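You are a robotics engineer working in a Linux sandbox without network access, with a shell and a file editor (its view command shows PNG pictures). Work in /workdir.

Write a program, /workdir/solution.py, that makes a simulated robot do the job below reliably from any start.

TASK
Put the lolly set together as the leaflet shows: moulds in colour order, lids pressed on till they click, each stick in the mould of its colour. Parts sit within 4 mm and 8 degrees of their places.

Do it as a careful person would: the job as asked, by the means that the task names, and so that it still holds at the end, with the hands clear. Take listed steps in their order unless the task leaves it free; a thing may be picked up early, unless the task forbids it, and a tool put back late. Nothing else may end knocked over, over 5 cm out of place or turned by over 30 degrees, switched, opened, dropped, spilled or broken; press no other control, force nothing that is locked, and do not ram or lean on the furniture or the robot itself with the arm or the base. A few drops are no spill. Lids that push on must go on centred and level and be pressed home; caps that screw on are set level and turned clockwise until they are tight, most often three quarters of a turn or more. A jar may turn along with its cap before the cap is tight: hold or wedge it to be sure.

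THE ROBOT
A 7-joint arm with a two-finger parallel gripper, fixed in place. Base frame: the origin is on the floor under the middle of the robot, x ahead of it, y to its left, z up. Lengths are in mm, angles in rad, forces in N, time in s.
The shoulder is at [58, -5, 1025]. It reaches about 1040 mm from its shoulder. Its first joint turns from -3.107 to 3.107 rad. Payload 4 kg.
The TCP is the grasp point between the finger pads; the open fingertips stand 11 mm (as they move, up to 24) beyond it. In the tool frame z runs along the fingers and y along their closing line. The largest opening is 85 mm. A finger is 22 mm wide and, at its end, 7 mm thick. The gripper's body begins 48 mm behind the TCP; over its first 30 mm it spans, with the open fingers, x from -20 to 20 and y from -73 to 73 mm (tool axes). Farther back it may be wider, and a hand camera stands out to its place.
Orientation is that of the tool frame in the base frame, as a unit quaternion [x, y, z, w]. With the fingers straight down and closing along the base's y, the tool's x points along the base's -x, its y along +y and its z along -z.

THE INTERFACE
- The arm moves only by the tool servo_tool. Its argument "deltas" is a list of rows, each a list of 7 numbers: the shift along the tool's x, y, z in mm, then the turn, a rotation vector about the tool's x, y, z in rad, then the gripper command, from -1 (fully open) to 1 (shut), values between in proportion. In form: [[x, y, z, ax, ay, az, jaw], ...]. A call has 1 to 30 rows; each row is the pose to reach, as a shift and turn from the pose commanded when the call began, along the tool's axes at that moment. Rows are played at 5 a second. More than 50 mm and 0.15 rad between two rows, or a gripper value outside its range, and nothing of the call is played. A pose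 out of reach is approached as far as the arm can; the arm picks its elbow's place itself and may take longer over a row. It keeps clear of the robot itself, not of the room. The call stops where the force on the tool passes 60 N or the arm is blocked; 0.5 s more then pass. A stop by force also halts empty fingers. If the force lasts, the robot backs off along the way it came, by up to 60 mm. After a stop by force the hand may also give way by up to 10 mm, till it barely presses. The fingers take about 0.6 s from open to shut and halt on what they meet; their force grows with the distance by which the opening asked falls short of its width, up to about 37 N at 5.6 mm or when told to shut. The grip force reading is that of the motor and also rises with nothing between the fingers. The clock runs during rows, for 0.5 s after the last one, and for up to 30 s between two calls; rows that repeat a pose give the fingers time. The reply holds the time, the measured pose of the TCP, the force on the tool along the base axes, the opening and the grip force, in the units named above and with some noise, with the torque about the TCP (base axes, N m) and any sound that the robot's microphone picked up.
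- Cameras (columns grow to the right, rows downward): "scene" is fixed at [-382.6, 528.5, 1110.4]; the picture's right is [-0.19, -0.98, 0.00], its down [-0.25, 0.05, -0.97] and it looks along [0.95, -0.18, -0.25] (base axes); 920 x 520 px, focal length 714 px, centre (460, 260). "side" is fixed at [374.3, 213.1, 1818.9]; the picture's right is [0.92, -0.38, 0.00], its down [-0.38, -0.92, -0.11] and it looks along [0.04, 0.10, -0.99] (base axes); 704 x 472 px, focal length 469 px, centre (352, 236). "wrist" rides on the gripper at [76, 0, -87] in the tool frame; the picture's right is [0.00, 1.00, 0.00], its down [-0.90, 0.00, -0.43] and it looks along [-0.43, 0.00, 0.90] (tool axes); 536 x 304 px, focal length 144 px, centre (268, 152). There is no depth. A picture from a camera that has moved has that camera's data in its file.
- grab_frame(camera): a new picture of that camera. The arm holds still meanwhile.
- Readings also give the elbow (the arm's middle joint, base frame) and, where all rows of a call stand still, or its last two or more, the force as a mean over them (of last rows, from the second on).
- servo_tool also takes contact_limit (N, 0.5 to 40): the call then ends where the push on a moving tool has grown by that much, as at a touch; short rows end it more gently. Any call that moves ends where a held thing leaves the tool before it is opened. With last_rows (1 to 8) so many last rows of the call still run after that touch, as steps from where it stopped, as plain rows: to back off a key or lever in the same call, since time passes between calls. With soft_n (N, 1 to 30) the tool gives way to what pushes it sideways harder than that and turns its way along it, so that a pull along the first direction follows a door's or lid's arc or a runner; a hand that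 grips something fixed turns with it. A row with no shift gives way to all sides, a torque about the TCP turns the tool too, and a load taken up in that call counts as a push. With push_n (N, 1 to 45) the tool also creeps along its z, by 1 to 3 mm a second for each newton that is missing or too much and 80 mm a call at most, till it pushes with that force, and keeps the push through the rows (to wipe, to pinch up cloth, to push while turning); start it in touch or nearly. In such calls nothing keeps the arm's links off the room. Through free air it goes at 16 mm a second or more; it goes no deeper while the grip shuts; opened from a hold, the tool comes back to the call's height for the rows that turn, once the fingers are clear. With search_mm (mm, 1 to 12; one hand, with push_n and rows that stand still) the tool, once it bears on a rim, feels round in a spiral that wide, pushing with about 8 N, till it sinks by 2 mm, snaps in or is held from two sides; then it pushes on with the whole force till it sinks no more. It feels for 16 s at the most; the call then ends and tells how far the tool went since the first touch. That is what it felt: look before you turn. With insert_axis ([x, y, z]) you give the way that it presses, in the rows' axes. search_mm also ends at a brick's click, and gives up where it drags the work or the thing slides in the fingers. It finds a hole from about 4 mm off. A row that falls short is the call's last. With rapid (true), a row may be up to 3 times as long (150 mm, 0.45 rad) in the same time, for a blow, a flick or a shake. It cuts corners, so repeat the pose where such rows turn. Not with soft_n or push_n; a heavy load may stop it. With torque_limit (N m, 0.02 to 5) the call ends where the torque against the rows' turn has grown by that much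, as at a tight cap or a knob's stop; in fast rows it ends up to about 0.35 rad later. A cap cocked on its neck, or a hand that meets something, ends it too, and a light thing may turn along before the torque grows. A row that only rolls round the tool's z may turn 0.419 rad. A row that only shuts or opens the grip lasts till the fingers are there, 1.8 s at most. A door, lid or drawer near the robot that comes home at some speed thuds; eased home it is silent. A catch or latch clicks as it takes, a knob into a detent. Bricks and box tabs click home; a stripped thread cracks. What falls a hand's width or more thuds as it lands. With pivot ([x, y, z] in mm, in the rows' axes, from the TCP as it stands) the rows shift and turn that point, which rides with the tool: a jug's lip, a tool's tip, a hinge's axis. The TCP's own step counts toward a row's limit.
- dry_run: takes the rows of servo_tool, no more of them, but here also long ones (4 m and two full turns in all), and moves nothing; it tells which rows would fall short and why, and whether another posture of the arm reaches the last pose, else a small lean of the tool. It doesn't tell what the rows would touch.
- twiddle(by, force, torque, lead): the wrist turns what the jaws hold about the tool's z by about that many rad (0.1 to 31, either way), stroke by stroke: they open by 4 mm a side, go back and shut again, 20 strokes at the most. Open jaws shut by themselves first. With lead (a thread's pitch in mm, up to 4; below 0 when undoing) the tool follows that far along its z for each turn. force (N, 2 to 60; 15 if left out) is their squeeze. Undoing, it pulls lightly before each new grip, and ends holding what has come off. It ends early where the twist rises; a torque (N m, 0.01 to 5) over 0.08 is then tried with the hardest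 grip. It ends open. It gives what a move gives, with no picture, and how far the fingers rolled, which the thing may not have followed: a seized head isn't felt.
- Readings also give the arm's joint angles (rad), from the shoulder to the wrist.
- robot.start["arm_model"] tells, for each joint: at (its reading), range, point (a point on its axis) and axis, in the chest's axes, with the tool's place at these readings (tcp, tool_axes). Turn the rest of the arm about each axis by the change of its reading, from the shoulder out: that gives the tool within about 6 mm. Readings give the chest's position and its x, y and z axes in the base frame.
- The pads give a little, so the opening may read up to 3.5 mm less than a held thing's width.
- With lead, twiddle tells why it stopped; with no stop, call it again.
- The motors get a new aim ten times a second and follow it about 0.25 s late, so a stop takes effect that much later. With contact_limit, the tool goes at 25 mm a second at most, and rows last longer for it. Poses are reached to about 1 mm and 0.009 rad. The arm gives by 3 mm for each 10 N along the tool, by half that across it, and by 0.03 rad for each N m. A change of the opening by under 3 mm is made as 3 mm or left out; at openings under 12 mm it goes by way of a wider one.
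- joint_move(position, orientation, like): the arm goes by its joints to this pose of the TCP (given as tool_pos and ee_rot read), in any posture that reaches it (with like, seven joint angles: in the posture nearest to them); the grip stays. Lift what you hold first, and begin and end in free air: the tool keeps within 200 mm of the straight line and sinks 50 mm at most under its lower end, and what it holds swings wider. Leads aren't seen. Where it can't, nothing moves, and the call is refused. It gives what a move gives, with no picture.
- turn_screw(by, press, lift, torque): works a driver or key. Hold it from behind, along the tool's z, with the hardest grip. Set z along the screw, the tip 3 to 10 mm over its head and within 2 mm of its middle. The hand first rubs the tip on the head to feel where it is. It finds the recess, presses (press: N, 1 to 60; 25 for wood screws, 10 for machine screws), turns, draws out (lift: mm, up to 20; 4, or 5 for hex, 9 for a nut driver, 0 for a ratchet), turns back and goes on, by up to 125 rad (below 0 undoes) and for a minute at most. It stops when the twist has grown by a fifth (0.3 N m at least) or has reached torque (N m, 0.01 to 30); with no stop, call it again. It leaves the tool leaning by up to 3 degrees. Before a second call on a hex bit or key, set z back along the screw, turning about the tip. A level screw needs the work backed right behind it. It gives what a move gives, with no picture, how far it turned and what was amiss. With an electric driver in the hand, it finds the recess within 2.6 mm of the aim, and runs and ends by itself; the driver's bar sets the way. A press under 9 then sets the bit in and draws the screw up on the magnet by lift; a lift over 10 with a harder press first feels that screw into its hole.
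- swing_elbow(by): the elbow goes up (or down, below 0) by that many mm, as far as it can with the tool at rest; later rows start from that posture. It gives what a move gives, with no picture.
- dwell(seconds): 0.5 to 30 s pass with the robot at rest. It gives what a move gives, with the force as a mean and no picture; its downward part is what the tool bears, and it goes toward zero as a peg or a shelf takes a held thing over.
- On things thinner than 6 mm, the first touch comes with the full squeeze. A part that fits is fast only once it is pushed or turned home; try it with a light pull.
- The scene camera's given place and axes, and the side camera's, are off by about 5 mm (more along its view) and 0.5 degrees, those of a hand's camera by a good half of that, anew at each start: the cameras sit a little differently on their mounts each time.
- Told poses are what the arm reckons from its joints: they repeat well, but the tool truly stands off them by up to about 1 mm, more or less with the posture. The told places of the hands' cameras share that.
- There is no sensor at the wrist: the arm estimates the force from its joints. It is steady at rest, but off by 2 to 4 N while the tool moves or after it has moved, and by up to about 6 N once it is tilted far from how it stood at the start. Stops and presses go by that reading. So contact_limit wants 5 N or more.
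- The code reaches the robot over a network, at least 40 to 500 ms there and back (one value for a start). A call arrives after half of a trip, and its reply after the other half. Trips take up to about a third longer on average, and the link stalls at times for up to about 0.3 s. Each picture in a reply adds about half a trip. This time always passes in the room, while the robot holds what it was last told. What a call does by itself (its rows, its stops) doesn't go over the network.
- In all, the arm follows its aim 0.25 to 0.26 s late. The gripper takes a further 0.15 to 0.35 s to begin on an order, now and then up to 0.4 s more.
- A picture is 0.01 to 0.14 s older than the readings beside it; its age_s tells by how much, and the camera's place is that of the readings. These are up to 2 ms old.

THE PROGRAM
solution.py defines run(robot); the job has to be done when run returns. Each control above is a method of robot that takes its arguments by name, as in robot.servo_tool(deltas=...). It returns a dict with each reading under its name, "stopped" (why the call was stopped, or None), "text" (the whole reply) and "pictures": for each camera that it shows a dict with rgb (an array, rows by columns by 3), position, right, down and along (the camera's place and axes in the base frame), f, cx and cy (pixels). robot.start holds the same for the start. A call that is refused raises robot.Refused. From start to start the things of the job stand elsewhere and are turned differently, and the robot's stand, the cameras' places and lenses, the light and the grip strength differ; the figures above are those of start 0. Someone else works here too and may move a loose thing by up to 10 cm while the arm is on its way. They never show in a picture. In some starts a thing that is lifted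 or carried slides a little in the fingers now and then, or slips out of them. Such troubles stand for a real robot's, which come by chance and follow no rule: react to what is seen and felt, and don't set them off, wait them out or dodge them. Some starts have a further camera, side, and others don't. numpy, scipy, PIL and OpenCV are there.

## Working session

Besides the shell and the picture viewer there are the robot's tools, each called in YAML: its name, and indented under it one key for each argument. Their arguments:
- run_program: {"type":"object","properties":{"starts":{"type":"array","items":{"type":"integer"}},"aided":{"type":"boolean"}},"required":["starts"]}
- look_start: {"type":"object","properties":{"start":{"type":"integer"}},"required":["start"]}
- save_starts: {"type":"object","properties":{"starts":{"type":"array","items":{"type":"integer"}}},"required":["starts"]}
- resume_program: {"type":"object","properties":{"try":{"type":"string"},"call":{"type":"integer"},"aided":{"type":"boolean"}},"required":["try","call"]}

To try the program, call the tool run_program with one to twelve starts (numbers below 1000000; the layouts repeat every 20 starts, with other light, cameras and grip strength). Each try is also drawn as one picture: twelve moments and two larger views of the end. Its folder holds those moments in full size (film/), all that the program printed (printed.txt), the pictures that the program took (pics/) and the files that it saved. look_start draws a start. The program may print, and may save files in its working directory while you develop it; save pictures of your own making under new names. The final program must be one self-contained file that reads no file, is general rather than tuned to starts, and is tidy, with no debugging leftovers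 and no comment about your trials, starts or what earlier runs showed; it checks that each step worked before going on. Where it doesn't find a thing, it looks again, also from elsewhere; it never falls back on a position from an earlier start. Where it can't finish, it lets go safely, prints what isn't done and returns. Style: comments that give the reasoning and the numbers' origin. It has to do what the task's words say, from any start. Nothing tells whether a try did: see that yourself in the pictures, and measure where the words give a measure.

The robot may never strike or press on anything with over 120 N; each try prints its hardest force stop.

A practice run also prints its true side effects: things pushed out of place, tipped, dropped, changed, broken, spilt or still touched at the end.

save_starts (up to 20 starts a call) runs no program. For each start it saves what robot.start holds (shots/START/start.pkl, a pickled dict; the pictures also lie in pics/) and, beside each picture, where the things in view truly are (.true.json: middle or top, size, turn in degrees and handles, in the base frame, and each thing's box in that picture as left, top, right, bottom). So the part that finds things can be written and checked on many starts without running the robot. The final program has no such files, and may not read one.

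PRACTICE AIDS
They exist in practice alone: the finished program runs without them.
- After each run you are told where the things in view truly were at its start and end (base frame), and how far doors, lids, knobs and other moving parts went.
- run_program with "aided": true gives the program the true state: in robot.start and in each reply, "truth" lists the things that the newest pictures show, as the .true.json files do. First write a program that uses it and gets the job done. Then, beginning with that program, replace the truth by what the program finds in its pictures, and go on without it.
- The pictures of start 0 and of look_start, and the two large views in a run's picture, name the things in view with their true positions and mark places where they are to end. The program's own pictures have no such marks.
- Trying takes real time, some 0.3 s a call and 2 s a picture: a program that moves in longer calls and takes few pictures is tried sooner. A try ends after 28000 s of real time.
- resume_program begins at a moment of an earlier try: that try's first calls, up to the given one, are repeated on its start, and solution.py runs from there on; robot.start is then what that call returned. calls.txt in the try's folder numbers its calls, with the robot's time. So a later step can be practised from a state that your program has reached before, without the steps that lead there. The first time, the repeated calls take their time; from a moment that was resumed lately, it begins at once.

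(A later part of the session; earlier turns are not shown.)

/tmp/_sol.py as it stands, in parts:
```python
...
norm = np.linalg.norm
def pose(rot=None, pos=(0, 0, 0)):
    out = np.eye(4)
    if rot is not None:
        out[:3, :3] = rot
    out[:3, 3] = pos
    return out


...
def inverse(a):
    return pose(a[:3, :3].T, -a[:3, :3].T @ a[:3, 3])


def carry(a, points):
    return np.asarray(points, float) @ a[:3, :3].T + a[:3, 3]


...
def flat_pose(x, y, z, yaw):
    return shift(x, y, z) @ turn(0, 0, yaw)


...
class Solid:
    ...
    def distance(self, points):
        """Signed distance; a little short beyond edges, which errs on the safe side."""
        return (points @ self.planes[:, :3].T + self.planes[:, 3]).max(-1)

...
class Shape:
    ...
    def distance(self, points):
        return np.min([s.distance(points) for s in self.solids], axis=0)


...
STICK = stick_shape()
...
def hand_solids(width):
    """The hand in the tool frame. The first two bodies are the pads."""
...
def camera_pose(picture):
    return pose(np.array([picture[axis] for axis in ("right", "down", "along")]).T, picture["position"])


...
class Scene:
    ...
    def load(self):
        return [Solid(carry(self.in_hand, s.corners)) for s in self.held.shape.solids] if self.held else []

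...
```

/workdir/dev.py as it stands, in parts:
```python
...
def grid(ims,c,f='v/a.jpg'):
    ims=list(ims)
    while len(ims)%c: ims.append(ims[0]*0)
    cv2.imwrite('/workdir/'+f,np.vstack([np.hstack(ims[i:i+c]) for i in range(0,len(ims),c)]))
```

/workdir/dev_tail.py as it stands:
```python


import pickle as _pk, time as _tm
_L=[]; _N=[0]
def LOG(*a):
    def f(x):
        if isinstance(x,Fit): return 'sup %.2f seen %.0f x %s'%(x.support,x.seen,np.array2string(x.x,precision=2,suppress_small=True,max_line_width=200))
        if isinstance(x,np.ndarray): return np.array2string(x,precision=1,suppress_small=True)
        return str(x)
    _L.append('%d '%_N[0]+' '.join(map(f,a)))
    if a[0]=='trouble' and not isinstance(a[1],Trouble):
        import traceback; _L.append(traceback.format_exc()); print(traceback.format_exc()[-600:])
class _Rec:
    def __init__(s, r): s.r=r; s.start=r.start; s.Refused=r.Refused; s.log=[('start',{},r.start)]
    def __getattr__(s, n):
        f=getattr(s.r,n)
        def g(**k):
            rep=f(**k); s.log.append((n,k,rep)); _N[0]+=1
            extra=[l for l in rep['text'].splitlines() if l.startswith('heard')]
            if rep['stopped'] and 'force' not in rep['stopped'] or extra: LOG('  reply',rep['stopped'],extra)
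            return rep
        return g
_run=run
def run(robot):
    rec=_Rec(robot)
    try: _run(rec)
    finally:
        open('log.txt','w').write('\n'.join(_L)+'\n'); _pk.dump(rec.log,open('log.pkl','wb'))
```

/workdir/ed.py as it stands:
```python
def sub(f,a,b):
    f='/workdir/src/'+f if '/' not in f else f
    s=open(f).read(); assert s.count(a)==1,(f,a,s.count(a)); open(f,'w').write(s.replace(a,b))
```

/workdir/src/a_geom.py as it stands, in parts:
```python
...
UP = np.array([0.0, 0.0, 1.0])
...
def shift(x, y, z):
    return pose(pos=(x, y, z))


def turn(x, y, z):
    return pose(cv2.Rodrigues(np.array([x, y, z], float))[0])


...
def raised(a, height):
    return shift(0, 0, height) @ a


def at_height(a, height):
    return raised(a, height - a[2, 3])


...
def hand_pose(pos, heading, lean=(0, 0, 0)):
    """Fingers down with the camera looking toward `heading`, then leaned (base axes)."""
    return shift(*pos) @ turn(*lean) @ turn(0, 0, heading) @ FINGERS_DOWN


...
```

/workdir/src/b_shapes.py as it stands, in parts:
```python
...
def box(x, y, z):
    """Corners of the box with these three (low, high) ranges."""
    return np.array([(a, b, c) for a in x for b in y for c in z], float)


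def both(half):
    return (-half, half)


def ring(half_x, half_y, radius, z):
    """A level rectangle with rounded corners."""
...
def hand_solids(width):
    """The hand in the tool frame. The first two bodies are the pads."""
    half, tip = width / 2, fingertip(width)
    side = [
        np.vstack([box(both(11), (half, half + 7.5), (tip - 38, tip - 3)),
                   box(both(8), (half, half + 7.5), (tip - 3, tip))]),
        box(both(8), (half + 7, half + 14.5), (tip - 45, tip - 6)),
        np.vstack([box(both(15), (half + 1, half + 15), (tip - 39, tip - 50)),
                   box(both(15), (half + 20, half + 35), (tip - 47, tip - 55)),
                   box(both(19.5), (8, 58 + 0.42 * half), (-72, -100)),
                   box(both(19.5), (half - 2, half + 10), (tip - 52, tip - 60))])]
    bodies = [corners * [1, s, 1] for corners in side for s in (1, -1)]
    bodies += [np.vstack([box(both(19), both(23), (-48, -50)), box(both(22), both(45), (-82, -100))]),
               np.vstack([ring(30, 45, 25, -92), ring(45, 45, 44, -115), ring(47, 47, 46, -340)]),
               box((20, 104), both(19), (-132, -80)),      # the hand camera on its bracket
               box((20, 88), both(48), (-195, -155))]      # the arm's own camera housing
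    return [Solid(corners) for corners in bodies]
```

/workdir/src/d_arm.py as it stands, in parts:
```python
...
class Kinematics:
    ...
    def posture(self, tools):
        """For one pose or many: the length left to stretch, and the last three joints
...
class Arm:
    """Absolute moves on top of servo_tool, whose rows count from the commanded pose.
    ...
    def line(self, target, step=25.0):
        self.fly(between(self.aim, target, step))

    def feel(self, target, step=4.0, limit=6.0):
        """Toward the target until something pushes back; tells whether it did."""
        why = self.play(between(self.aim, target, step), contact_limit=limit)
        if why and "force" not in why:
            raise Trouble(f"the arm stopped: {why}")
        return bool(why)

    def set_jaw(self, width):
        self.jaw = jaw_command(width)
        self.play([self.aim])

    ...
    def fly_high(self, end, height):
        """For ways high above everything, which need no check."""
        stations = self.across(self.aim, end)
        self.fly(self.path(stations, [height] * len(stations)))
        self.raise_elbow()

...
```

View /workdir/runs/015_start4/film.png

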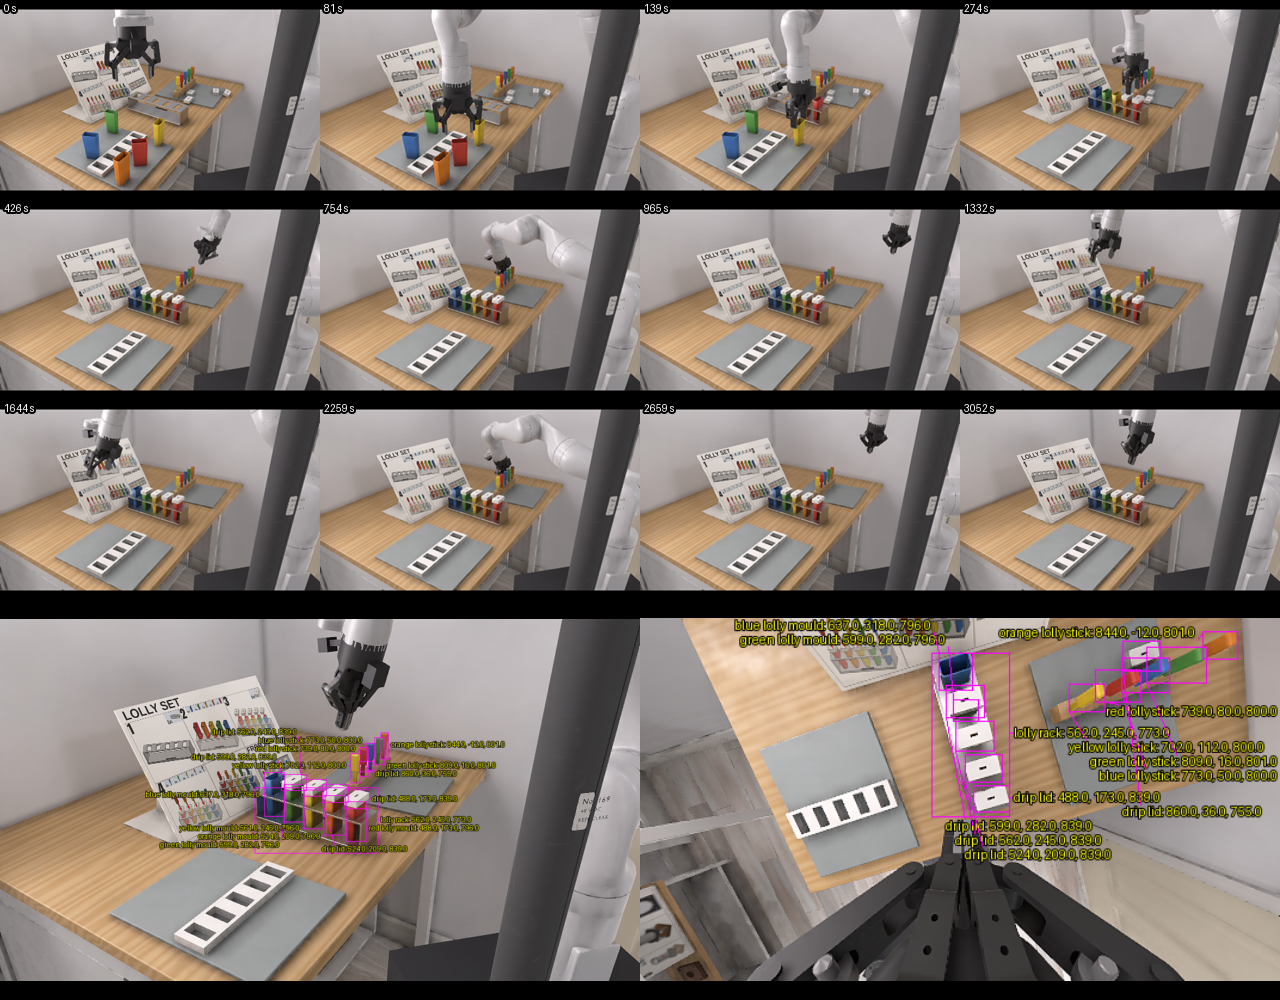

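```bash
cd /workdir && python cl.py 015_start4 234 243 "" j | cut -c1-230; python - <<'E'
import pickle,numpy as np
from scipy.spatial.transform import Rotation as R
np.set_printoptions(precision=1,suppress=True,linewidth=200)
for run in ('015_start4','015_start19'):
    L=pickle.load(open(f'runs/{run}/log.pkl','rb')); n=0
    for i,(nm,k,r) in enumerate(L):
        if i>230 and nm=='servo_tool' and k.get('contact_limit')==6 and r['gripper_width']<3:
            p=L[i-1][2]; print(run,i,np.array(p['tool_pos']),np.array(p['force']),'->',np.array(r['tool_pos']),np.array(r['force']),np.array(r['torque']),R.from_quat(r['ee_rot']).as_matrix()[:,2].round(2).tolist(),(r['stopped'] or '')[:90]); n+=1
            if n>5: break
E
grep -nE "trouble|pushed|unflip|reply" runs/015_start19/log.txt | grep -v snap | head -14 | cut -c1-200
```

```text
234 servo 13  [691.7  -0.9 933.9] z[0.35, 0.18, -0.92] w85 F[-2. -0.  1.] J[-0.5  0.8 -0.8  1.4  0.4  0.8  1.8]  
235 swing   [691.8  -0.5 933.9] z[0.35, 0.18, -0.92] w85 F[-0.  0.  2.] J[-0.3  0.7 -0.4  1.4  0.   0.7  2.1]  
236 grab_     
237 servo 1  [691.8  -0.7 933.8] z[0.35, 0.18, -0.92] w0 F[-0.  0.  2.] J[-0.3  0.7 -0.4  1.4  0.   0.7  2.1]  
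238 servo 17  [903.4   9.4 799.3] z[0.44, -0.38, -0.81] w0 F[-2.  1.  3.] J[0.3 1.4 0.4 0.4 0.1 1.  0.4]  
239 grab_     
240 servo 2  [902.9   9.9 798.9] z[0.44, -0.38, -0.82] w0 F[-0.  2.  7.] J[0.2 1.4 0.4 0.4 0.1 1.  0.4]  
241 servo 9 6 [903.2  10.2 798.9] z[0.44, -0.38, -0.82] w0 F[-0. -0.  2.] J[0.2 1.4 0.4 0.4 0.1 1.  0.4] stopped in row 5: the force on the tool chang 
242 dwell   [902.7  10.2 799.4] z[0.44, -0.37, -0.82] w0 F[-2. -0.  4.] J[0.2 1.3 0.4 0.5 0.1 1.  0.4]  
243 servo 2  [895.3  18.8 813.9] z[0.45, -0.37, -0.81] w0 F[-2. -1.  0.] J[0.3 1.3 0.4 0.5 0.1 0.9 0.4]  
015_start4 241 [902.9   9.9 798.9] [-0.3  1.8  7. ] -> [903.2  10.2 798.9] [-0.3 -0.3  2.2] [0.  0.1 0. ] [0.44, -0.38, -0.82] stopped in row 5: the force on the tool changed by as much as was asked; the commanded pos
015_start4 267 [902.4  10.2 799.3] [-1.  -0.5  7.3] -> [902.2   9.8 799.6] [-0.3 -0.1  2.2] [ 0.   0.2 -0. ] [0.44, -0.38, -0.82] stopped in row 4: the force on the tool changed by as much as was asked; the commanded pos
015_start4 293 [902.1   9.9 799.5] [-0.7  0.4  8.2] -> [901.9  11.1 798.9] [-1.6 -0.5  2.2] [ 0.1 -0.1  0.1] [0.44, -0.37, -0.82] stopped in row 5: the force on the tool changed by as much as was asked; the commanded pos
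015_start4 319 [902.4   9.3 798.8] [-2.   0.3  7.4] -> [902.7   9.2 798.5] [1.  1.4 2.5] [-0.2  0.3 -0.1] [0.43, -0.37, -0.82] stopped in row 5: the force on the tool changed by as much as was asked; the commanded pos
015_start4 345 [902.6   9.1 799.1] [-0.5 -0.6  8.5] -> [902.6   9.5 799.1] [-0.5  0.   1.8] [-0.1  0.  -0. ] [0.44, -0.37, -0.82] stopped in row 5: the force on the tool changed by as much as was asked; the commanded pos
015_start4 371 [903.1   9.5 799.3] [-2.2  0.7  7.5] -> [902.8   9.6 799.2] [-0.1 -0.1  2.6] [ 0.1  0.2 -0. ] [0.44, -0.37, -0.82] stopped in row 5: the force on the tool changed by as much as was asked; the commanded pos
015_start19 264 [888.1  94.7 791.8] [0.4 1.  1. ] -> [888.3  94.5 788.5] [0.4 0.  0.2] [ 0.   0.2 -0.1] [0.44, -0.37, -0.81] stopped in row 5: the force on the tool changed by as much as was asked; the commanded pos
015_start19 290 [887.   94.9 793.9] [-1.1  1.3 -1.4] -> [886.7  93.9 788.4] [-1.   0.   1.7] [0.1 0.2 0.2] [0.44, -0.38, -0.82] stopped in row 5: the force on the tool changed by as much as was asked; the commanded pos
015_start19 316 [887.1  93.5 794. ] [-0.5  0.8  1.1] -> [887.5  94.5 788.4] [ 0.2  1.5 -0.2] [-0.1  0.1 -0.1] [0.44, -0.37, -0.82] stopped in row 5: the force on the tool changed by as much as was asked; the commanded pos
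015_start19 342 [886.6  93.6 792.9] [-0.6 -0.1  0.2] -> [886.5  94.7 787.6] [-0.8  0.4  0.1] [ 0.  -0.   0.2] [0.44, -0.37, -0.82] stopped in row 4: the force on the tool changed by as much as was asked; the commanded pos
015_start19 368 [886.8  94.6 793.2] [-0.6  0.2  1.3] -> [887.3  95.1 792.4] [1.5 1.4 1.1] [-0.   0.2 -0.1] [0.45, -0.37, -0.81] stopped in row 4: the force on the tool changed by as much as was asked; the commanded pos
015_start19 394 [888.3  94.5 791.7] [0.3 0.3 0.8] -> [888.7  95.  787.6] [-0.3  1.7 -1.7] [-0.2 -0.1 -0.1] [0.44, -0.37, -0.81] stopped in row 6: the force on the tool changed by as much as was asked; the commanded pos
205:264 trouble the fingertips met something behind the lid
224:290 trouble the fingertips met something behind the lid
243:316 trouble the fingertips met something behind the lid
262:342 trouble the fingertips met something behind the lid
281:368 trouble the fingertips met something behind the lid
300:394 trouble the fingertips met something behind the lid
319:420 trouble the fingertips met something behind the lid
338:446 trouble the fingertips met something behind the lid
357:472 trouble the fingertips met something behind the lid
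376:498 trouble the fingertips met something behind the lid
395:524 trouble the fingertips met something behind the lid
414:550 trouble the fingertips met something behind the lid
415:551   reply None ['heard: thud']
450:586 trouble the fingertips met something behind the lid
```

```bash
cd /workdir && ls runs/015_start4 runs/015_start4/film; python - <<'E'
import pickle,numpy as np,cv2,dev
from scipy.spatial.transform import Rotation as R
np.set_printoptions(precision=2,suppress=True,linewidth=200)
ims=[]
for run,idx in (('015_start4',(236,239)),('015_start19',(259,262))):
    L=pickle.load(open(f'runs/{run}/log.pkl','rb'))
    for i in idx:
        while L[i][0]!='grab_frame': i+=1
        r=L[i-1][2]; print(run,i,r['tool_pos'],'\n',R.from_quat(r['ee_rot']).as_matrix(),r['elbow'])
        ims.append(cv2.resize(L[i][2]['pictures']['wrist']['rgb'][:,:,::-1],None,fx=1.4,fy=1.4,interpolation=cv2.INTER_CUBIC))
    for i,(n,k,r) in enumerate(L):
        if r.get('stopped') and 'as much as' not in r['stopped']: print(run,i,n,np.array(r['tool_pos']),R.from_quat(r['ee_rot']).as_matrix()[:,2],r['force'],r['stopped'][:100])
dev.grid(ims,2)
E
```

```text
runs/015_start4:
calls.txt
film
film.png
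log.pkl
log.txt
pics
printed.txt
solution.py

runs/015_start4/film:
00_0s.png
01_81s.png
02_139s.png
03_274s.png
04_426s.png
05_754s.png
06_965s.png
07_1332s.png
08_1644s.png
09_2259s.png
10_2659s.png
11_3052s.png
015_start4 236 [691.8, -0.5, 933.9] 
 [[-0.45  0.82  0.35]
 [ 0.89  0.42  0.18]
 [ 0.    0.39 -0.92]] [302.9, -87.1, 1357.0]
015_start4 239 [903.4, 9.4, 799.3] 
 [[ 0.76  0.48  0.44]
 [ 0.65 -0.66 -0.38]
 [ 0.11  0.57 -0.81]] [459.9, 97.1, 1113.7]
015_start19 259 [587.9, 334.7, 899.6] 
 [[ 0.86  0.51  0.  ]
 [ 0.51 -0.86 -0.  ]
 [-0.    0.   -1.  ]] [328.8, 178.9, 1294.0]
015_start19 262 [888.1, 96.9, 799.2] 
 [[ 0.71  0.54  0.44]
 [ 0.7  -0.61 -0.38]
 [ 0.06  0.58 -0.81]] [451.1, 134.0, 1102.0]
015_start19 422 servo_tool [887.3  96.7 788.3] [ 0.44 -0.38 -0.82] [0.7, 1.3, -0.4] stopped in row 2: the force on the tool passed its limit at 60 N (the readings are from after the st
015_start19 446 servo_tool [887.3  94.  788.2] [ 0.44 -0.38 -0.81] [-0.2, 1.6, -0.5] stopped in row 4: the force on the tool passed its limit at 60 N (the readings are from after the st
015_start19 447 dwell [885.8  93.8 787.3] [ 0.44 -0.38 -0.82] [-0.5, -0.1, 0.7] the force on the tool passed its limit at 60 N (the readings are from after the stop); the commanded
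015_start19 903 servo_tool [887.4  93.  787.9] [ 0.44 -0.38 -0.82] [0.1, 1.0, -1.0] stopped in row 5: the force on the tool passed its limit at 60 N (the readings are from after the st
015_start19 1033 servo_tool [890.6  94.4 789.4] [ 0.45 -0.38 -0.81] [0.0, 1.8, 0.4] stopped in row 6: the force on the tool passed its limit at 83 N (the readings are from after the st
```

View /workdir/v/a.jpg

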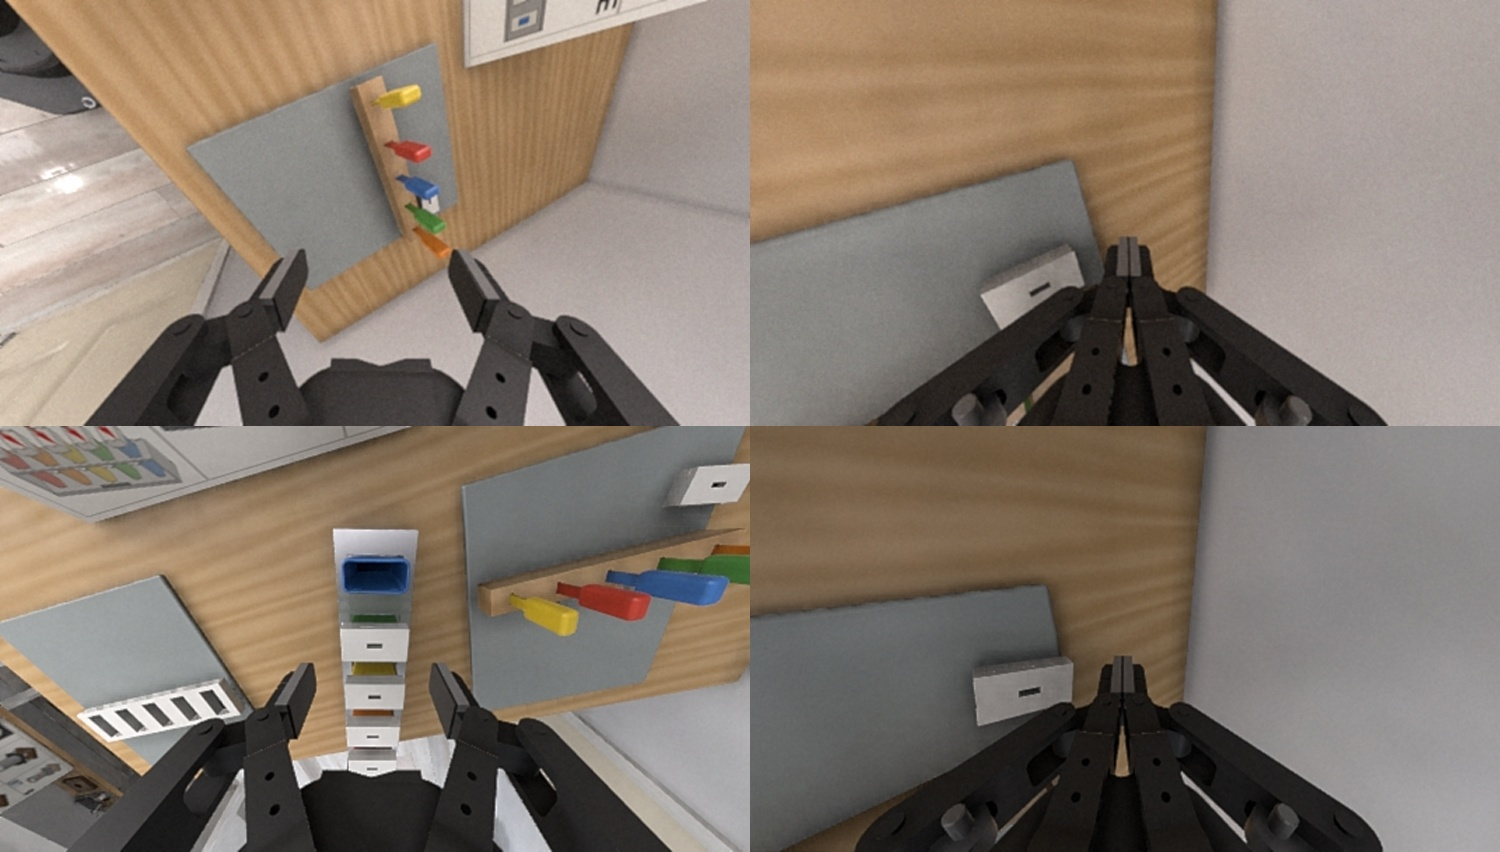

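```bash
cd /workdir && grep -hE "push|trouble" runs/015_start0/log.txt runs/015_start10/log.txt | cut -c1-150; cat > t_ct.py <<'E'
import pickle,numpy as np,dev,sys
from scipy.spatial.transform import Rotation as R
S=dev.load()
T=lambda r:S.pose(R.from_quat(r['ee_rot']).as_matrix(),r['tool_pos'])
def state(L,i):
    st={}
    for n,k,r in L[:i+1]:
        for t in r.get('truth') or []:
            if 'stick' in t['name']: st[t['name']]=t
    return st
for run,idx in (('015_start4',(238,241,267,345,1000)),('015_start19',(264,290,368,394,422,446))):
    L=pickle.load(open(f'runs/{run}/log.pkl','rb'))
    for i in idx:
        while not(L[i][0]=='servo_tool' and L[i][2]['gripper_width']<3 and L[i][2]['tool_pos'][2]<805): i+=1
        a=T(L[i][2]); out=[]
        for nm,t in state(L,i).items():
            P=S.flat_pose(*t['centre'],np.radians(t['yaw'])); pts=S.carry(S.inverse(a)@P,S.STICK.skin)
            d=np.array([s.distance(pts) for s in S.hand_solids(0)]); k=np.unravel_index(d.argmin(),d.shape)
            if d.min()<22: out.append(f"{nm[:3]} t{t['tilt']:.0f} gap {d.min():.1f} body {k[0]} at {pts[k[1]].round()}")
        print(run,i,a[:3,3].round(),' | '.join(out))
E
python t_ct.py
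```

```text
213 pushed lid [-29.9   2.    0. ] [ 1.7 -1.   1.5] [ 4.2 -0.5  1.6]
215 after push lid 1 sup 0.89 seen 92 x [0.98 3.02 0.17 0.   0.   0.  ]
220 trouble the yellow stick has been moved
355 trouble the orange stick does not sit as it should
423 trouble the orange stick can't be found
460 pushed orange stick [-19.6 -40.5   0. ] [-0.  -0.1 -0.4] [-0.6  0.9  1.4]
462 after push orange stick 1 sup 0.57 seen 57 x [-1.49  0.78  0.01 -0.01  0.01 -0.1 ]
466 trouble the rack has been moved
503 pushed orange stick [-23.8 -38.2   0. ] [-0.5  0.1  0.7] [-0.1  0.1  1.4]
505 after push orange stick 1 sup 0.58 seen 67 x [ 0.88  0.1  -0.5  -0.    0.   -0.03]
512 pushed orange stick [-26.8 -36.1   0. ] [-0.2  0.4 -0. ] [-0.3  1.6  1.2]
514 after push orange stick 1 sup 0.55 seen 66 x [ 0.61  0.98 -0.3  -0.   -0.   -0.16]
514 trouble the orange stick did not go where it was pushed
201 trouble the arm stopped on its way: stopped in row 7: the held thing left the tool; the commanded pose is now the measured one
295 pushed lid [-31.7  32.    0. ] [ 23.5 -23.8  -0. ] [ 0.9 -0.8 -0.2]
297 after push lid 1 sup 0.85 seen 92 x [-3.78  2.75 -0.21 -0.01  0.01  0.03]
302 trouble the orange stick has been moved
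015_start4 238 [903.   9. 799.] gre t1 gap 21.4 body 7 at [-52. -19. -86.]
015_start4 241 [903.  10. 799.] gre t1 gap 21.6 body 7 at [-51. -19. -85.]
015_start4 267 [902.  10. 800.] gre t2 gap 21.4 body 7 at [-51. -18. -85.]
015_start4 345 [903.  10. 799.] gre t1 gap 19.9 body 7 at [-50. -20. -86.]
015_start4 1018 [901.  12. 799.] gre t2 gap 19.6 body 7 at [-50. -20. -86.]
015_start19 264 [888.  94. 788.] ora t2 gap 18.2 body 7 at [-45.   0. -82.] | gre t1 gap 15.0 body 7 at [ -45.  -36. -107.]
015_start19 290 [887.  94. 788.] ora t1 gap 17.5 body 7 at [-44.   7. -82.] | gre t1 gap 16.0 body 7 at [ -49.  -28. -107.]
015_start19 368 [887.  95. 792.] ora t1 gap 17.7 body 7 at [-43.   5. -80.] | gre t0 gap 18.4 body 7 at [ -50.  -30. -104.]
015_start19 394 [889.  95. 788.] ora t3 gap 17.5 body 7 at [-45.   1. -83.] | gre t0 gap 15.5 body 7 at [ -46.  -35. -109.]
015_start19 443 [887.  96. 800.] 
015_start19 448 [881. 104. 804.] 
```

```bash
cd /workdir && python - <<'E'
import cv2,dev,glob
ims=[]
for f in ('runs/015_start4/film/05_754s.png','runs/015_start4/film/09_2259s.png'):
    im=cv2.imread(f); print(im.shape); h,w=im.shape[:2]
    ims.append(cv2.resize(im[int(h*.12):int(h*.52),int(w*.46):int(w*.72)],(700,610),interpolation=cv2.INTER_CUBIC))
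dev.grid(ims,2)
E
ls runs/015_start19/film
```

```text
(400, 640, 3)
(400, 640, 3)
00_0s.png
01_97s.png
02_163s.png
03_313s.png
04_481s.png
05_839s.png
06_1073s.png
07_1484s.png
08_1828s.png
09_2500s.png
10_2922s.png
11_3351s.png
```

View /workdir/v/a.jpg

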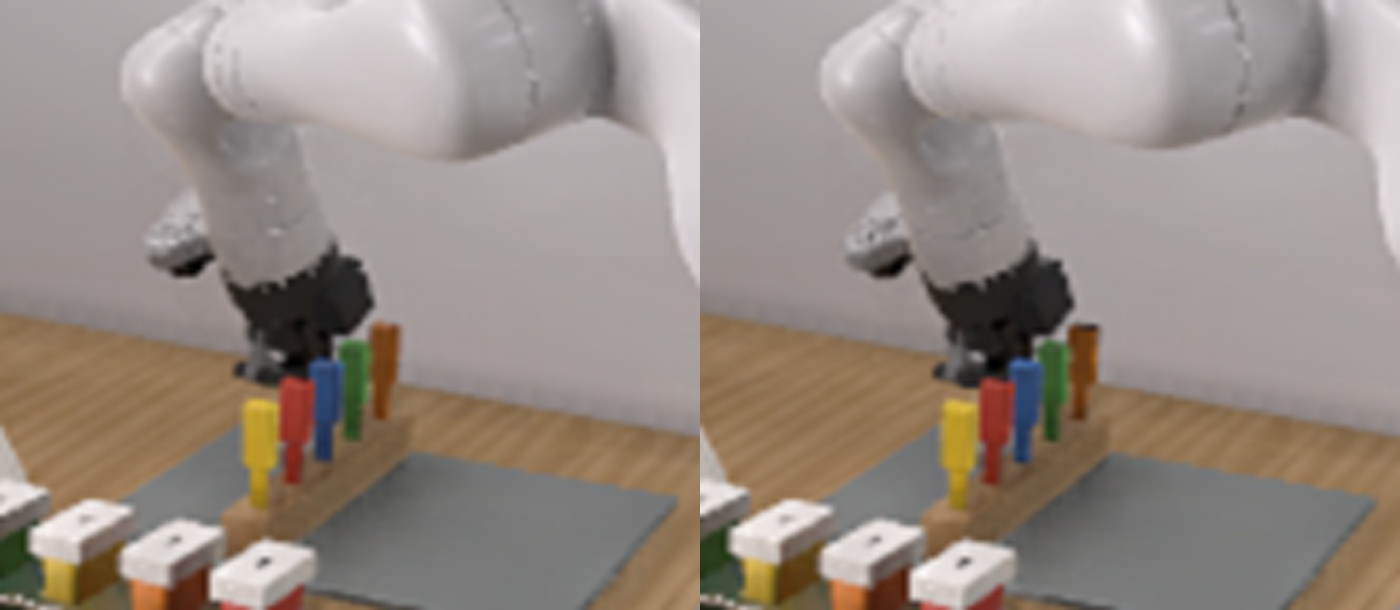

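```bash
cd /workdir && cat > t_hm.py <<'E'
import pickle,numpy as np,dev,cv2,glob,re,sys
from scipy.spatial.transform import Rotation as R
S=dev.load()
T=lambda r:S.pose(R.from_quat(r['ee_rot']).as_matrix(),r['tool_pos'])
rows=[]
for run in sorted(glob.glob('runs/01[345]*')):
    L=pickle.load(open(f'{run}/log.pkl','rb'))
    for i,(n,k,r) in enumerate(L):
        for cam,p in (r.get('pictures') or {}).items():
            if cam!='wrist' and 'tool_pos' in r:
                a=T(r); d=a[:3,3]-p['position']; D=S.norm(d); v=a[:3,:3].T@d/D
                rows.append((abs(v[1])-D/6000,run,i,cam,v,D,a,p,r['gripper_width']))
print(len(rows)); rows.sort(key=lambda x:-x[0]); ims=[]
for sc,run,i,cam,v,D,a,p,w in rows[:400:50]:
    print(run,i,cam,v,round(D),w)
    E=S.inverse(S.camera_pose(p)); px=lambda q:(lambda l:l[...,:2]/l[...,2:]*p['f']+[p['cx'],p['cy']])(S.carry(E@a,q))
    c=px(np.array([0,0,-90.])); k=D/p['f']*1.25; M=np.array([[k,0,200-k*c[0]],[0,k,200-k*c[1]]])
    im=cv2.warpAffine(p['rgb'][:,:,::-1],M,(400,400),flags=cv2.INTER_CUBIC); im=(255*(im/255.)**.55).astype(np.uint8)
    for s in S.hand_solids(round(w)): cv2.polylines(im,[cv2.convexHull((px(s.corners)*k+M[:,2]).astype(np.int32))],1,(0,255,0),1)
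    ims.append(im)
dev.grid(ims,4)
E
python t_hm.py
```

```text
20
runs/014_start17 0 scene [-0.64 -0.73  0.24] 644 85.1
```

View /workdir/v/a.jpg

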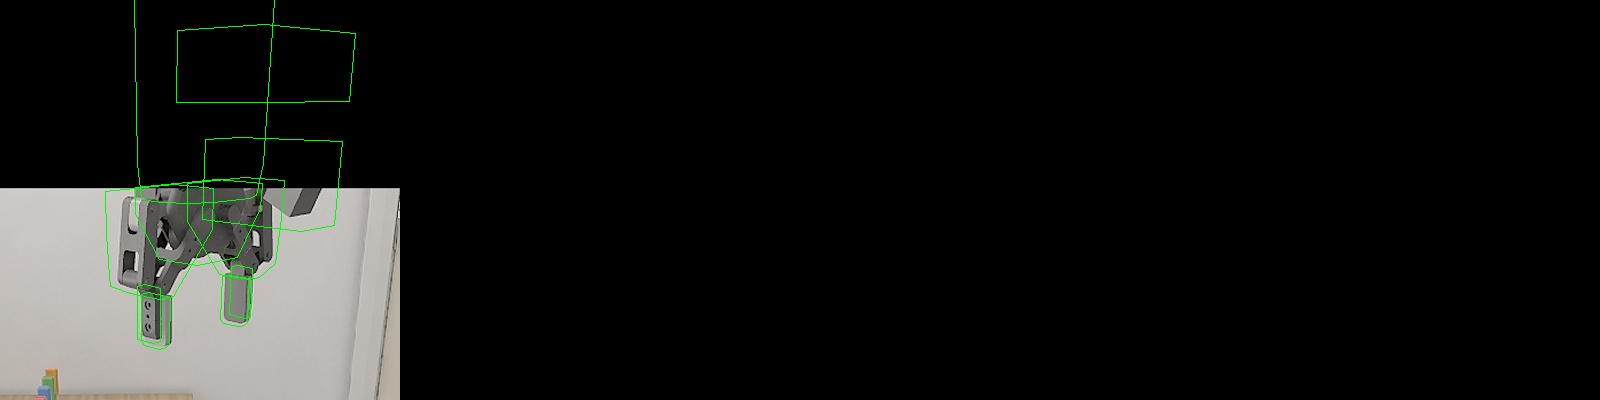

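```bash
cd /workdir && cat > ex8.py <<'E'

def run(robot):
    import pickle
    arm=Arm(robot); kin=arm.kin; shots=[]; probes=[]
    arm.set_jaw(0)
    cam=robot.start['pictures']['scene']; spot=np.array([235,411,930.])
    look=np.arctan2(*(spot-cam['position'])[1::-1])
    for h in (np.pi/2,np.pi/2+0.8,np.pi,-np.pi/2):
        t=hand_pose(spot,look+h)
        if abs(kin.posture(t)[3])>2.9: continue
        arm.fly_high(t,1000); p=robot.grab_frame(camera='scene')['pictures']['scene']; shots.append((arm.at,p,arm.width))
    top=np.array([681,292,852.5]); n=np.array([.7071,.7071,0]); lean=np.cross(-UP,n)*1.45
    base=hand_pose(top,np.pi/4,lean)
    arm.fly_high(raised(base@shift(0,0,60),130),1020)
    for roll,zs in ((0,(-40,-55,-68,-76,-84,-95,-110,-130,-160)),(0.75,(-60,-76,-90,-110)),(1.5,(-10,-25,-45,-65,-90,-120))):
        for z in zs:
            for sgn in (1,-1):
                t=base@turn(0,0,sgn*roll)@shift(0,0,-z)
                if t[:3,0]@[.7,-.7,0]<=0.01: break
            arm.line(at_height(arm.aim,max(arm.aim[2,3],top[2]+95))); arm.line(raised(t,95))
            hit=arm.feel(raised(t,5),2.5,6)
            local=carry(inverse(arm.at),top+box(both(0),both(0),[0])[0]+np.outer((-8,0,8),n))
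            print(roll,z,hit,local.round(1).tolist(),arm.force.round(1).tolist())
            probes.append((roll,z,hit,arm.at,arm.reply.get('truth')))
            arm.line(raised(t,95))
    pickle.dump((shots,probes),open('ex8.pkl','wb'))
def LOG(*a): pass
E
cat src/a_geom.py src/b_shapes.py src/d_arm.py ex8.py > solution.py
```

```text
(no output)
```

run_program:
  starts: [0]
  aided: true

```text
start 0: the program ran to its end; ended at 233 s after 93 calls; force stops 0; side effects: none; picture: runs/016_start0/film.png
truly, at the start (base frame, mm): lolly rack middle [482.0, 473.0, 773.0], turned -117.0 degrees; red lolly mould middle [380.0, 620.0, 793.0], turned -51.0 degrees; red lolly stick middle [714.0, 259.0, 800.0], turned -45.0 degrees; orange lolly mould middle [300.0, 680.0, 793.0], turned -98.0 degrees; orange lolly stick middle [814.0, 159.0, 800.0], turned -45.0 degrees; yellow lolly mould middle [355.0, 533.0, 793.0], turned -45.0 degrees; yellow lolly stick middle [681.0, 292.0, 800.0], turned -45.0 degrees; green lolly mould middle [214.0, 559.0, 793.0], turned -80.0 degrees; green lolly stick middle [782.0, 191.0, 800.0], turned -45.0 degrees; blue lolly mould middle [272.0, 523.0, 793.0], turned -90.0 degrees; blue lolly stick middle [748.0, 225.0, 800.0], turned -45.0 degrees; drip lid middle [721.0, 346.0, 755.0], turned -4.0 degrees; drip lid middle [613.0, 112.0, 755.0], turned -113.0 degrees; drip lid middle [665.0, 199.0, 755.0], turned 168.0 degrees; drip lid middle [704.0, 114.0, 755.0], turned -45.0 degrees; drip lid middle [763.0, 71.0, 755.0], turned -128.0 degrees
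truly, at the end (base frame, mm): lolly rack middle [482.0, 473.0, 773.0], turned -117.0 degrees; red lolly mould middle [380.0, 620.0, 793.0], turned -51.0 degrees; red lolly stick middle [716.0, 257.0, 800.0], turned -45.0 degrees; orange lolly mould middle [300.0, 680.0, 793.0], turned -98.0 degrees; orange lolly stick middle [814.0, 159.0, 800.0], turned -45.0 degrees; yellow lolly mould middle [355.0, 533.0, 793.0], turned -45.0 degrees; yellow lolly stick middle [680.0, 291.0, 801.0], turned -45.0 degrees; green lolly mould middle [214.0, 559.0, 793.0], turned -80.0 degrees; green lolly stick middle [782.0, 191.0, 800.0], turned -45.0 degrees; blue lolly mould middle [272.0, 523.0, 793.0], turned -90.0 degrees; blue lolly stick middle [747.0, 225.0, 800.0], turned -45.0 degrees; drip lid middle [720.0, 346.0, 755.0], turned -4.0 degrees; drip lid middle [613.0, 112.0, 755.0], turned -113.0 degrees; drip lid middle [665.0, 198.0, 755.0], turned 168.0 degrees; drip lid middle [704.0, 114.0, 755.0], turned -45.0 degrees; drip lid middle [763.0, 71.0, 755.0], turned -128.0 degrees
0 -40 True [[17.1, 0.2, -46.0], [16.1, 0.2, -38.1], [15.1, 0.2, -30.2]] [0.5, -0.2, 0.7]
0 -55 True [[18.9, -0.2, -60.8], [17.9, -0.2, -52.9], [16.9, -0.1, -44.9]] [0.6, 0.9, 1.0]
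0 -68 True [[20.4, 0.9, -74.2], [19.4, 0.9, -66.3], [18.3, 0.9, -58.3]] [1.1, -0.5, 1.0]
0 -76 True [[20.6, -0.4, -82.4], [19.6, -0.4, -74.4], [18.7, -0.4, -66.5]] [1.0, -1.2, 1.4]
0 -84 True [[86.0, 0.7, -81.1], [85.0, 0.7, -73.1], [83.9, 0.7, -65.2]] [0.7, -0.2, 0.7]
0 -95 True [[91.0, 0.3, -91.6], [90.0, 0.3, -83.7], [89.0, 0.3, -75.8]] [1.2, -0.1, 2.0]
0 -110 True [[96.5, 0.1, -106.5], [95.5, 0.1, -98.5], [94.5, 0.1, -90.6]] [1.1, -0.9, 0.8]
0 -130 True [[54.8, 0.1, -132.2], [53.9, 0.1, -124.3], [53.0, 0.1, -116.3]] [1.8, 0.4, 1.3]
0 -160 True [[76.4, 0.4, -158.8], [75.3, 0.4, -150.9], [74.3, 0.4, -143.0]] [0.5, -1.0, 2.0]
0.75 -60 True [[30.3, -28.9, -63.1], [29.6, -28.2, -55.2], [28.8, -27.5, -47.3]] [0.5, -0.1, 1.0]
0.75 -76 True [[32.4, -29.5, -78.9], [31.7, -28.8, -71.0], [30.9, -28.1, -63.0]] [-0.1, -0.7, 1.2]
0.75 -90 True [[21.5, -19.8, -94.7], [20.8, -19.1, -86.8], [20.1, -18.4, -78.8]] [0.1, -0.3, 2.2]
0.75 -110 True [[27.8, -25.3, -113.9], [27.0, -24.6, -106.0], [26.3, -24.0, -98.1]] [1.0, -1.0, 2.0]
1.5 -10 True [[1.2, -14.3, -16.0], [1.2, -13.3, -8.1], [1.1, -12.4, -0.2]] [1.3, 0.3, 1.3]
1.5 -25 True [[2.5, -34.3, -29.1], [2.4, -33.4, -21.1], [2.4, -32.5, -13.2]] [0.8, 0.1, 1.8]
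1.5 -45 True [[3.7, -48.9, -46.5], [3.6, -47.9, -38.6], [3.6, -46.9, -30.6]] [0.5, -0.1, 1.7]
1.5 -65 True [[4.9, -62.0, -65.3], [4.9, -61.0, -57.4], [4.8, -60.1, -49.5]] [0.0, 0.4, 1.4]
1.5 -90 True [[3.6, -46.8, -92.9], [3.5, -45.8, -84.9], [3.5, -44.9, -77.0]] [0.2, -0.1, 1.3]
1.5 -120 True [[2.1, -38.9, -124.0], [2.1, -37.9, -116.0], [2.0, -36.9, -108.1]] [-0.6, 0.4, 0.2]
```

```bash
cd /workdir && cat > t_hm.py <<'E'
import pickle,numpy as np,dev,cv2,sys
S=dev.load(); ims=[]
for a,p,w in pickle.load(open(f'runs/{sys.argv[1]}/ex8.pkl','rb'))[0]:
    d=a[:3,3]-p['position']; D=S.norm(d); print(a[:3,:3].T@d/D)
    E=S.inverse(S.camera_pose(p)); px=lambda q:(lambda l:l[...,:2]/l[...,2:]*p['f']+[p['cx'],p['cy']])(S.carry(E@a,q))
    c=px(np.array([0,0,-80.])); k=D/p['f']*1.7; M=np.array([[k,0,200-k*c[0]],[0,k,220-k*c[1]]])
    im=cv2.warpAffine(p['rgb'][:,:,::-1],M,(400,440),flags=cv2.INTER_CUBIC); im=(255*(im/255.)**.55).astype(np.uint8)
    for s in S.hand_solids(round(w)): cv2.polylines(im,[cv2.convexHull((px(s.corners)*k+M[:,2]).astype(np.int32))],1,(0,255,0),1)
    ims.append(im)
dev.grid(ims,4)
E
python t_hm.py 016_start0
```

```text
[ 0.69 -0.67  0.27]
[0.96 0.   0.28]
[0.   0.96 0.28]
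```

View /workdir/v/a.jpg

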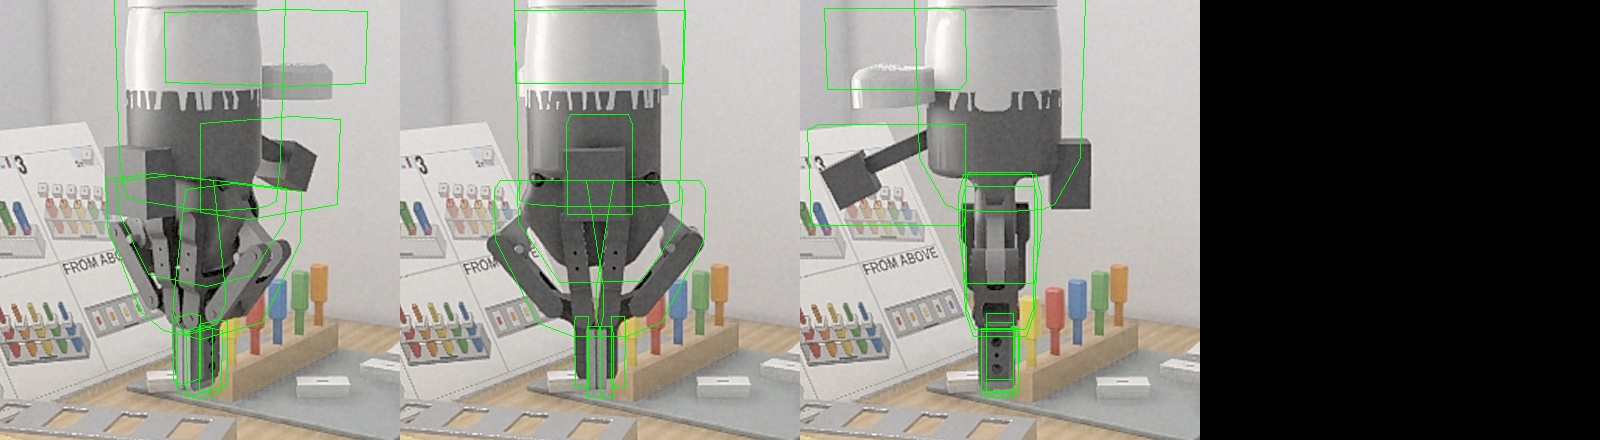

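```bash
cd /workdir && python - <<'E'
from ed import sub
f='b_shapes.py'
sub(f,"box(both(19.5), (8, 58 + 0.42 * half), (-72, -100)),","box(both(19.5), (8, 63 + 0.3 * half), (-62, -100)),")
sub(f,'''               np.vstack([ring(30, 45, 25, -92), ring(45, 45, 44, -115), ring(47, 47, 46, -340)]),
               box((20, 104), both(19), (-132, -80)),      # the hand camera on its bracket
               box((20, 88), both(48), (-195, -155))]      # the arm's own camera housing''','''               np.vstack([ring(30, 42, 25, -92), ring(41, 41, 40, -100), ring(48, 48, 47, -340)]),
               box((-55, -20), both(20), (-128, -80)),     # a housing opposite the camera
               box((20, 104), both(19), (-132, -80)),      # the hand camera on its bracket
               box((20, 88), both(48), (-195, -148))]      # the arm's own camera housing''')
E
cat src/*.py dev_tail.py > solution.py; time timeout 570 python t_plan.py
```

```text
0: | y9>9 y9>9 y0>0 y0>0 y0>0 | y9>9 y0>0 y0>0 y4>4 RAKE30(l17 g12.0) y16>16 | y16>16 x24>24 x4>4 x16>16 x9>9 16s
1: | y0>0 y0>0 y0>0 y0>0 y0>0 | y8>16 y9>9 y7>24 x9>9 x4>4 | x0>0 x16>16 x0>0 x9>9 x4>4 6s
2: | y0>0 y0>0 y0>0 y0>0 y0>0 | y0>0 y0>0 y0>0 y0>0 x9>9 | x0>0 x4>4 x0>0 x0>0 x0>0 5s
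3: | y0>0 y0>0 y0>0 y0>0 y0>0 | y0>0 y0>0 y0>0 y9>9 y9>9a144 | x0>0 x0>0 x0>0 x0>0 x0>0 4s
4: | y0>0 y0>0 y0>0 y0>0 y0>0 | y0>0 y3>16 y0>0!12 y9>9 FAIL | x4>4 x33>33 x0>0 x16>16 x9>9 16s
5: | y9>9 y9>9 y0>0 y0>0 y0>0 | y0>0 y0>0 y4>4 x3>9 x9>9 | x0>0 x9>9 x0>0 x4>4 x0>0 5s
6: | y0>0 y0>0 [ y10>2 t88] [ y43>45 t0] y0>0 y0>0 y0>0 | y0>0 y0>0 y0>0 y0>0 y27>0 | x0>0 x16>16 x0>0 x9>9 x4>4 11s
7: | y4>4 y0>0 [ y29>58!12 t0] y0>0 y0>0 y0>0 | y0>0 y0>0 y0>0 y0>0 y4>4 | x0>0 x0>0 x0>0 x0>0 x0>0 8s
8: | y0>0 y0>0 y0>0 y0>0 y0>0 | y0>0 y0>0 y9>9 x0>0 FAIL | x0>0 x16>16 x0>0 x9>9 x4>4 25s
9: | y0>0 y0>0 y0>0 y0>0 y4>4 | y0>0 y0>0 y8>9 x4>4 x4>4 | x4>4 x33>33 x0>0 x24>24 x16>16 9s
10: | y0>0 y0>0 [ y3>2 t88] [ y30>58 t0] y0>0 y0>0 y0>0 | y0>0 y0>0 y0>0 y9>9 RAKE15(l30 g12.0) y0>0a120 | x0>0 x4>4 x0>0 x0>0 x0>0 50s
11: | y0>0 y0>0 y0>0 y0>0 y0>0 | y0>0 y0>0 y0>0 y18>0 x0>0 | x0>0 x0>0 x0>0 x0>0 x0>0 7s
12: | y0>0 y0>0 y0>0 y16>16 y4>4 | y0>0 y4>4 y0>0 y15>0 y4>4a120 | x0>0 x0>0 x0>0 x0>0 x0>0 4s
13: | y0>0 y0>0 y0>0 y16>16 y9>9 | y0>0 y0>0 y0>0 y6>9 FAIL | x4>4 x16>16 x0>0 x9>9 y16>16 12s
14: | y0>0 x0>0 y0>0 y0>0 y0>0 | y0>0 y0>0 y7>9 y4>24 RAKE105(l36 g4.5) y0>0a120 | x0>0 x16>16 x0>0 x9>9 x4>4 32s
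15: | y4>4 y0>0 y0>0 y0>0 y0>0 | y0>0 y0>0 y14>4 y0>0 x2>16 | x9>9 x16>16 x9>9 x16>16 x9>9 5s
16: | y0>0 y0>0 [ y3>2 t88] [ y43>45 t0] y0>0 y0>0 y0>0 | y0>0 y6>16 y16>4 y10>16 y9>9!12 | x0>0 x16>16 x0>0 x9>9 x4>4 12s
17: | y0>0 y0>0 [ y19>18 t88] [ y2>2 t88] y55>33 y0>0 y0>0 | y0>0 y9>9 y8>9 y6>16 y35>24 | x0>0 x0>0 x0>0 x0>0 x0>0 14s
18: | y0>0 y0>0 y0>0 y0>0 y0>0 | y0>0 y0>0 y0>0 y9>9 x11>9 | x0>0 x9>9 x0>0 x4>4 x0>0 5s
19: | y0>0 y0>0 [ y3>2 t88] [ y43>45 t0] y0>0 y0>0 y0>0 | y0>0 y17>0 y4>4!12a144 y0>0 FAIL | x0>0 x16>16 x0>0 x9>9 y9>9 23s
real	2m24.538s
user	4m27.379s
sys	0m1.521s
```

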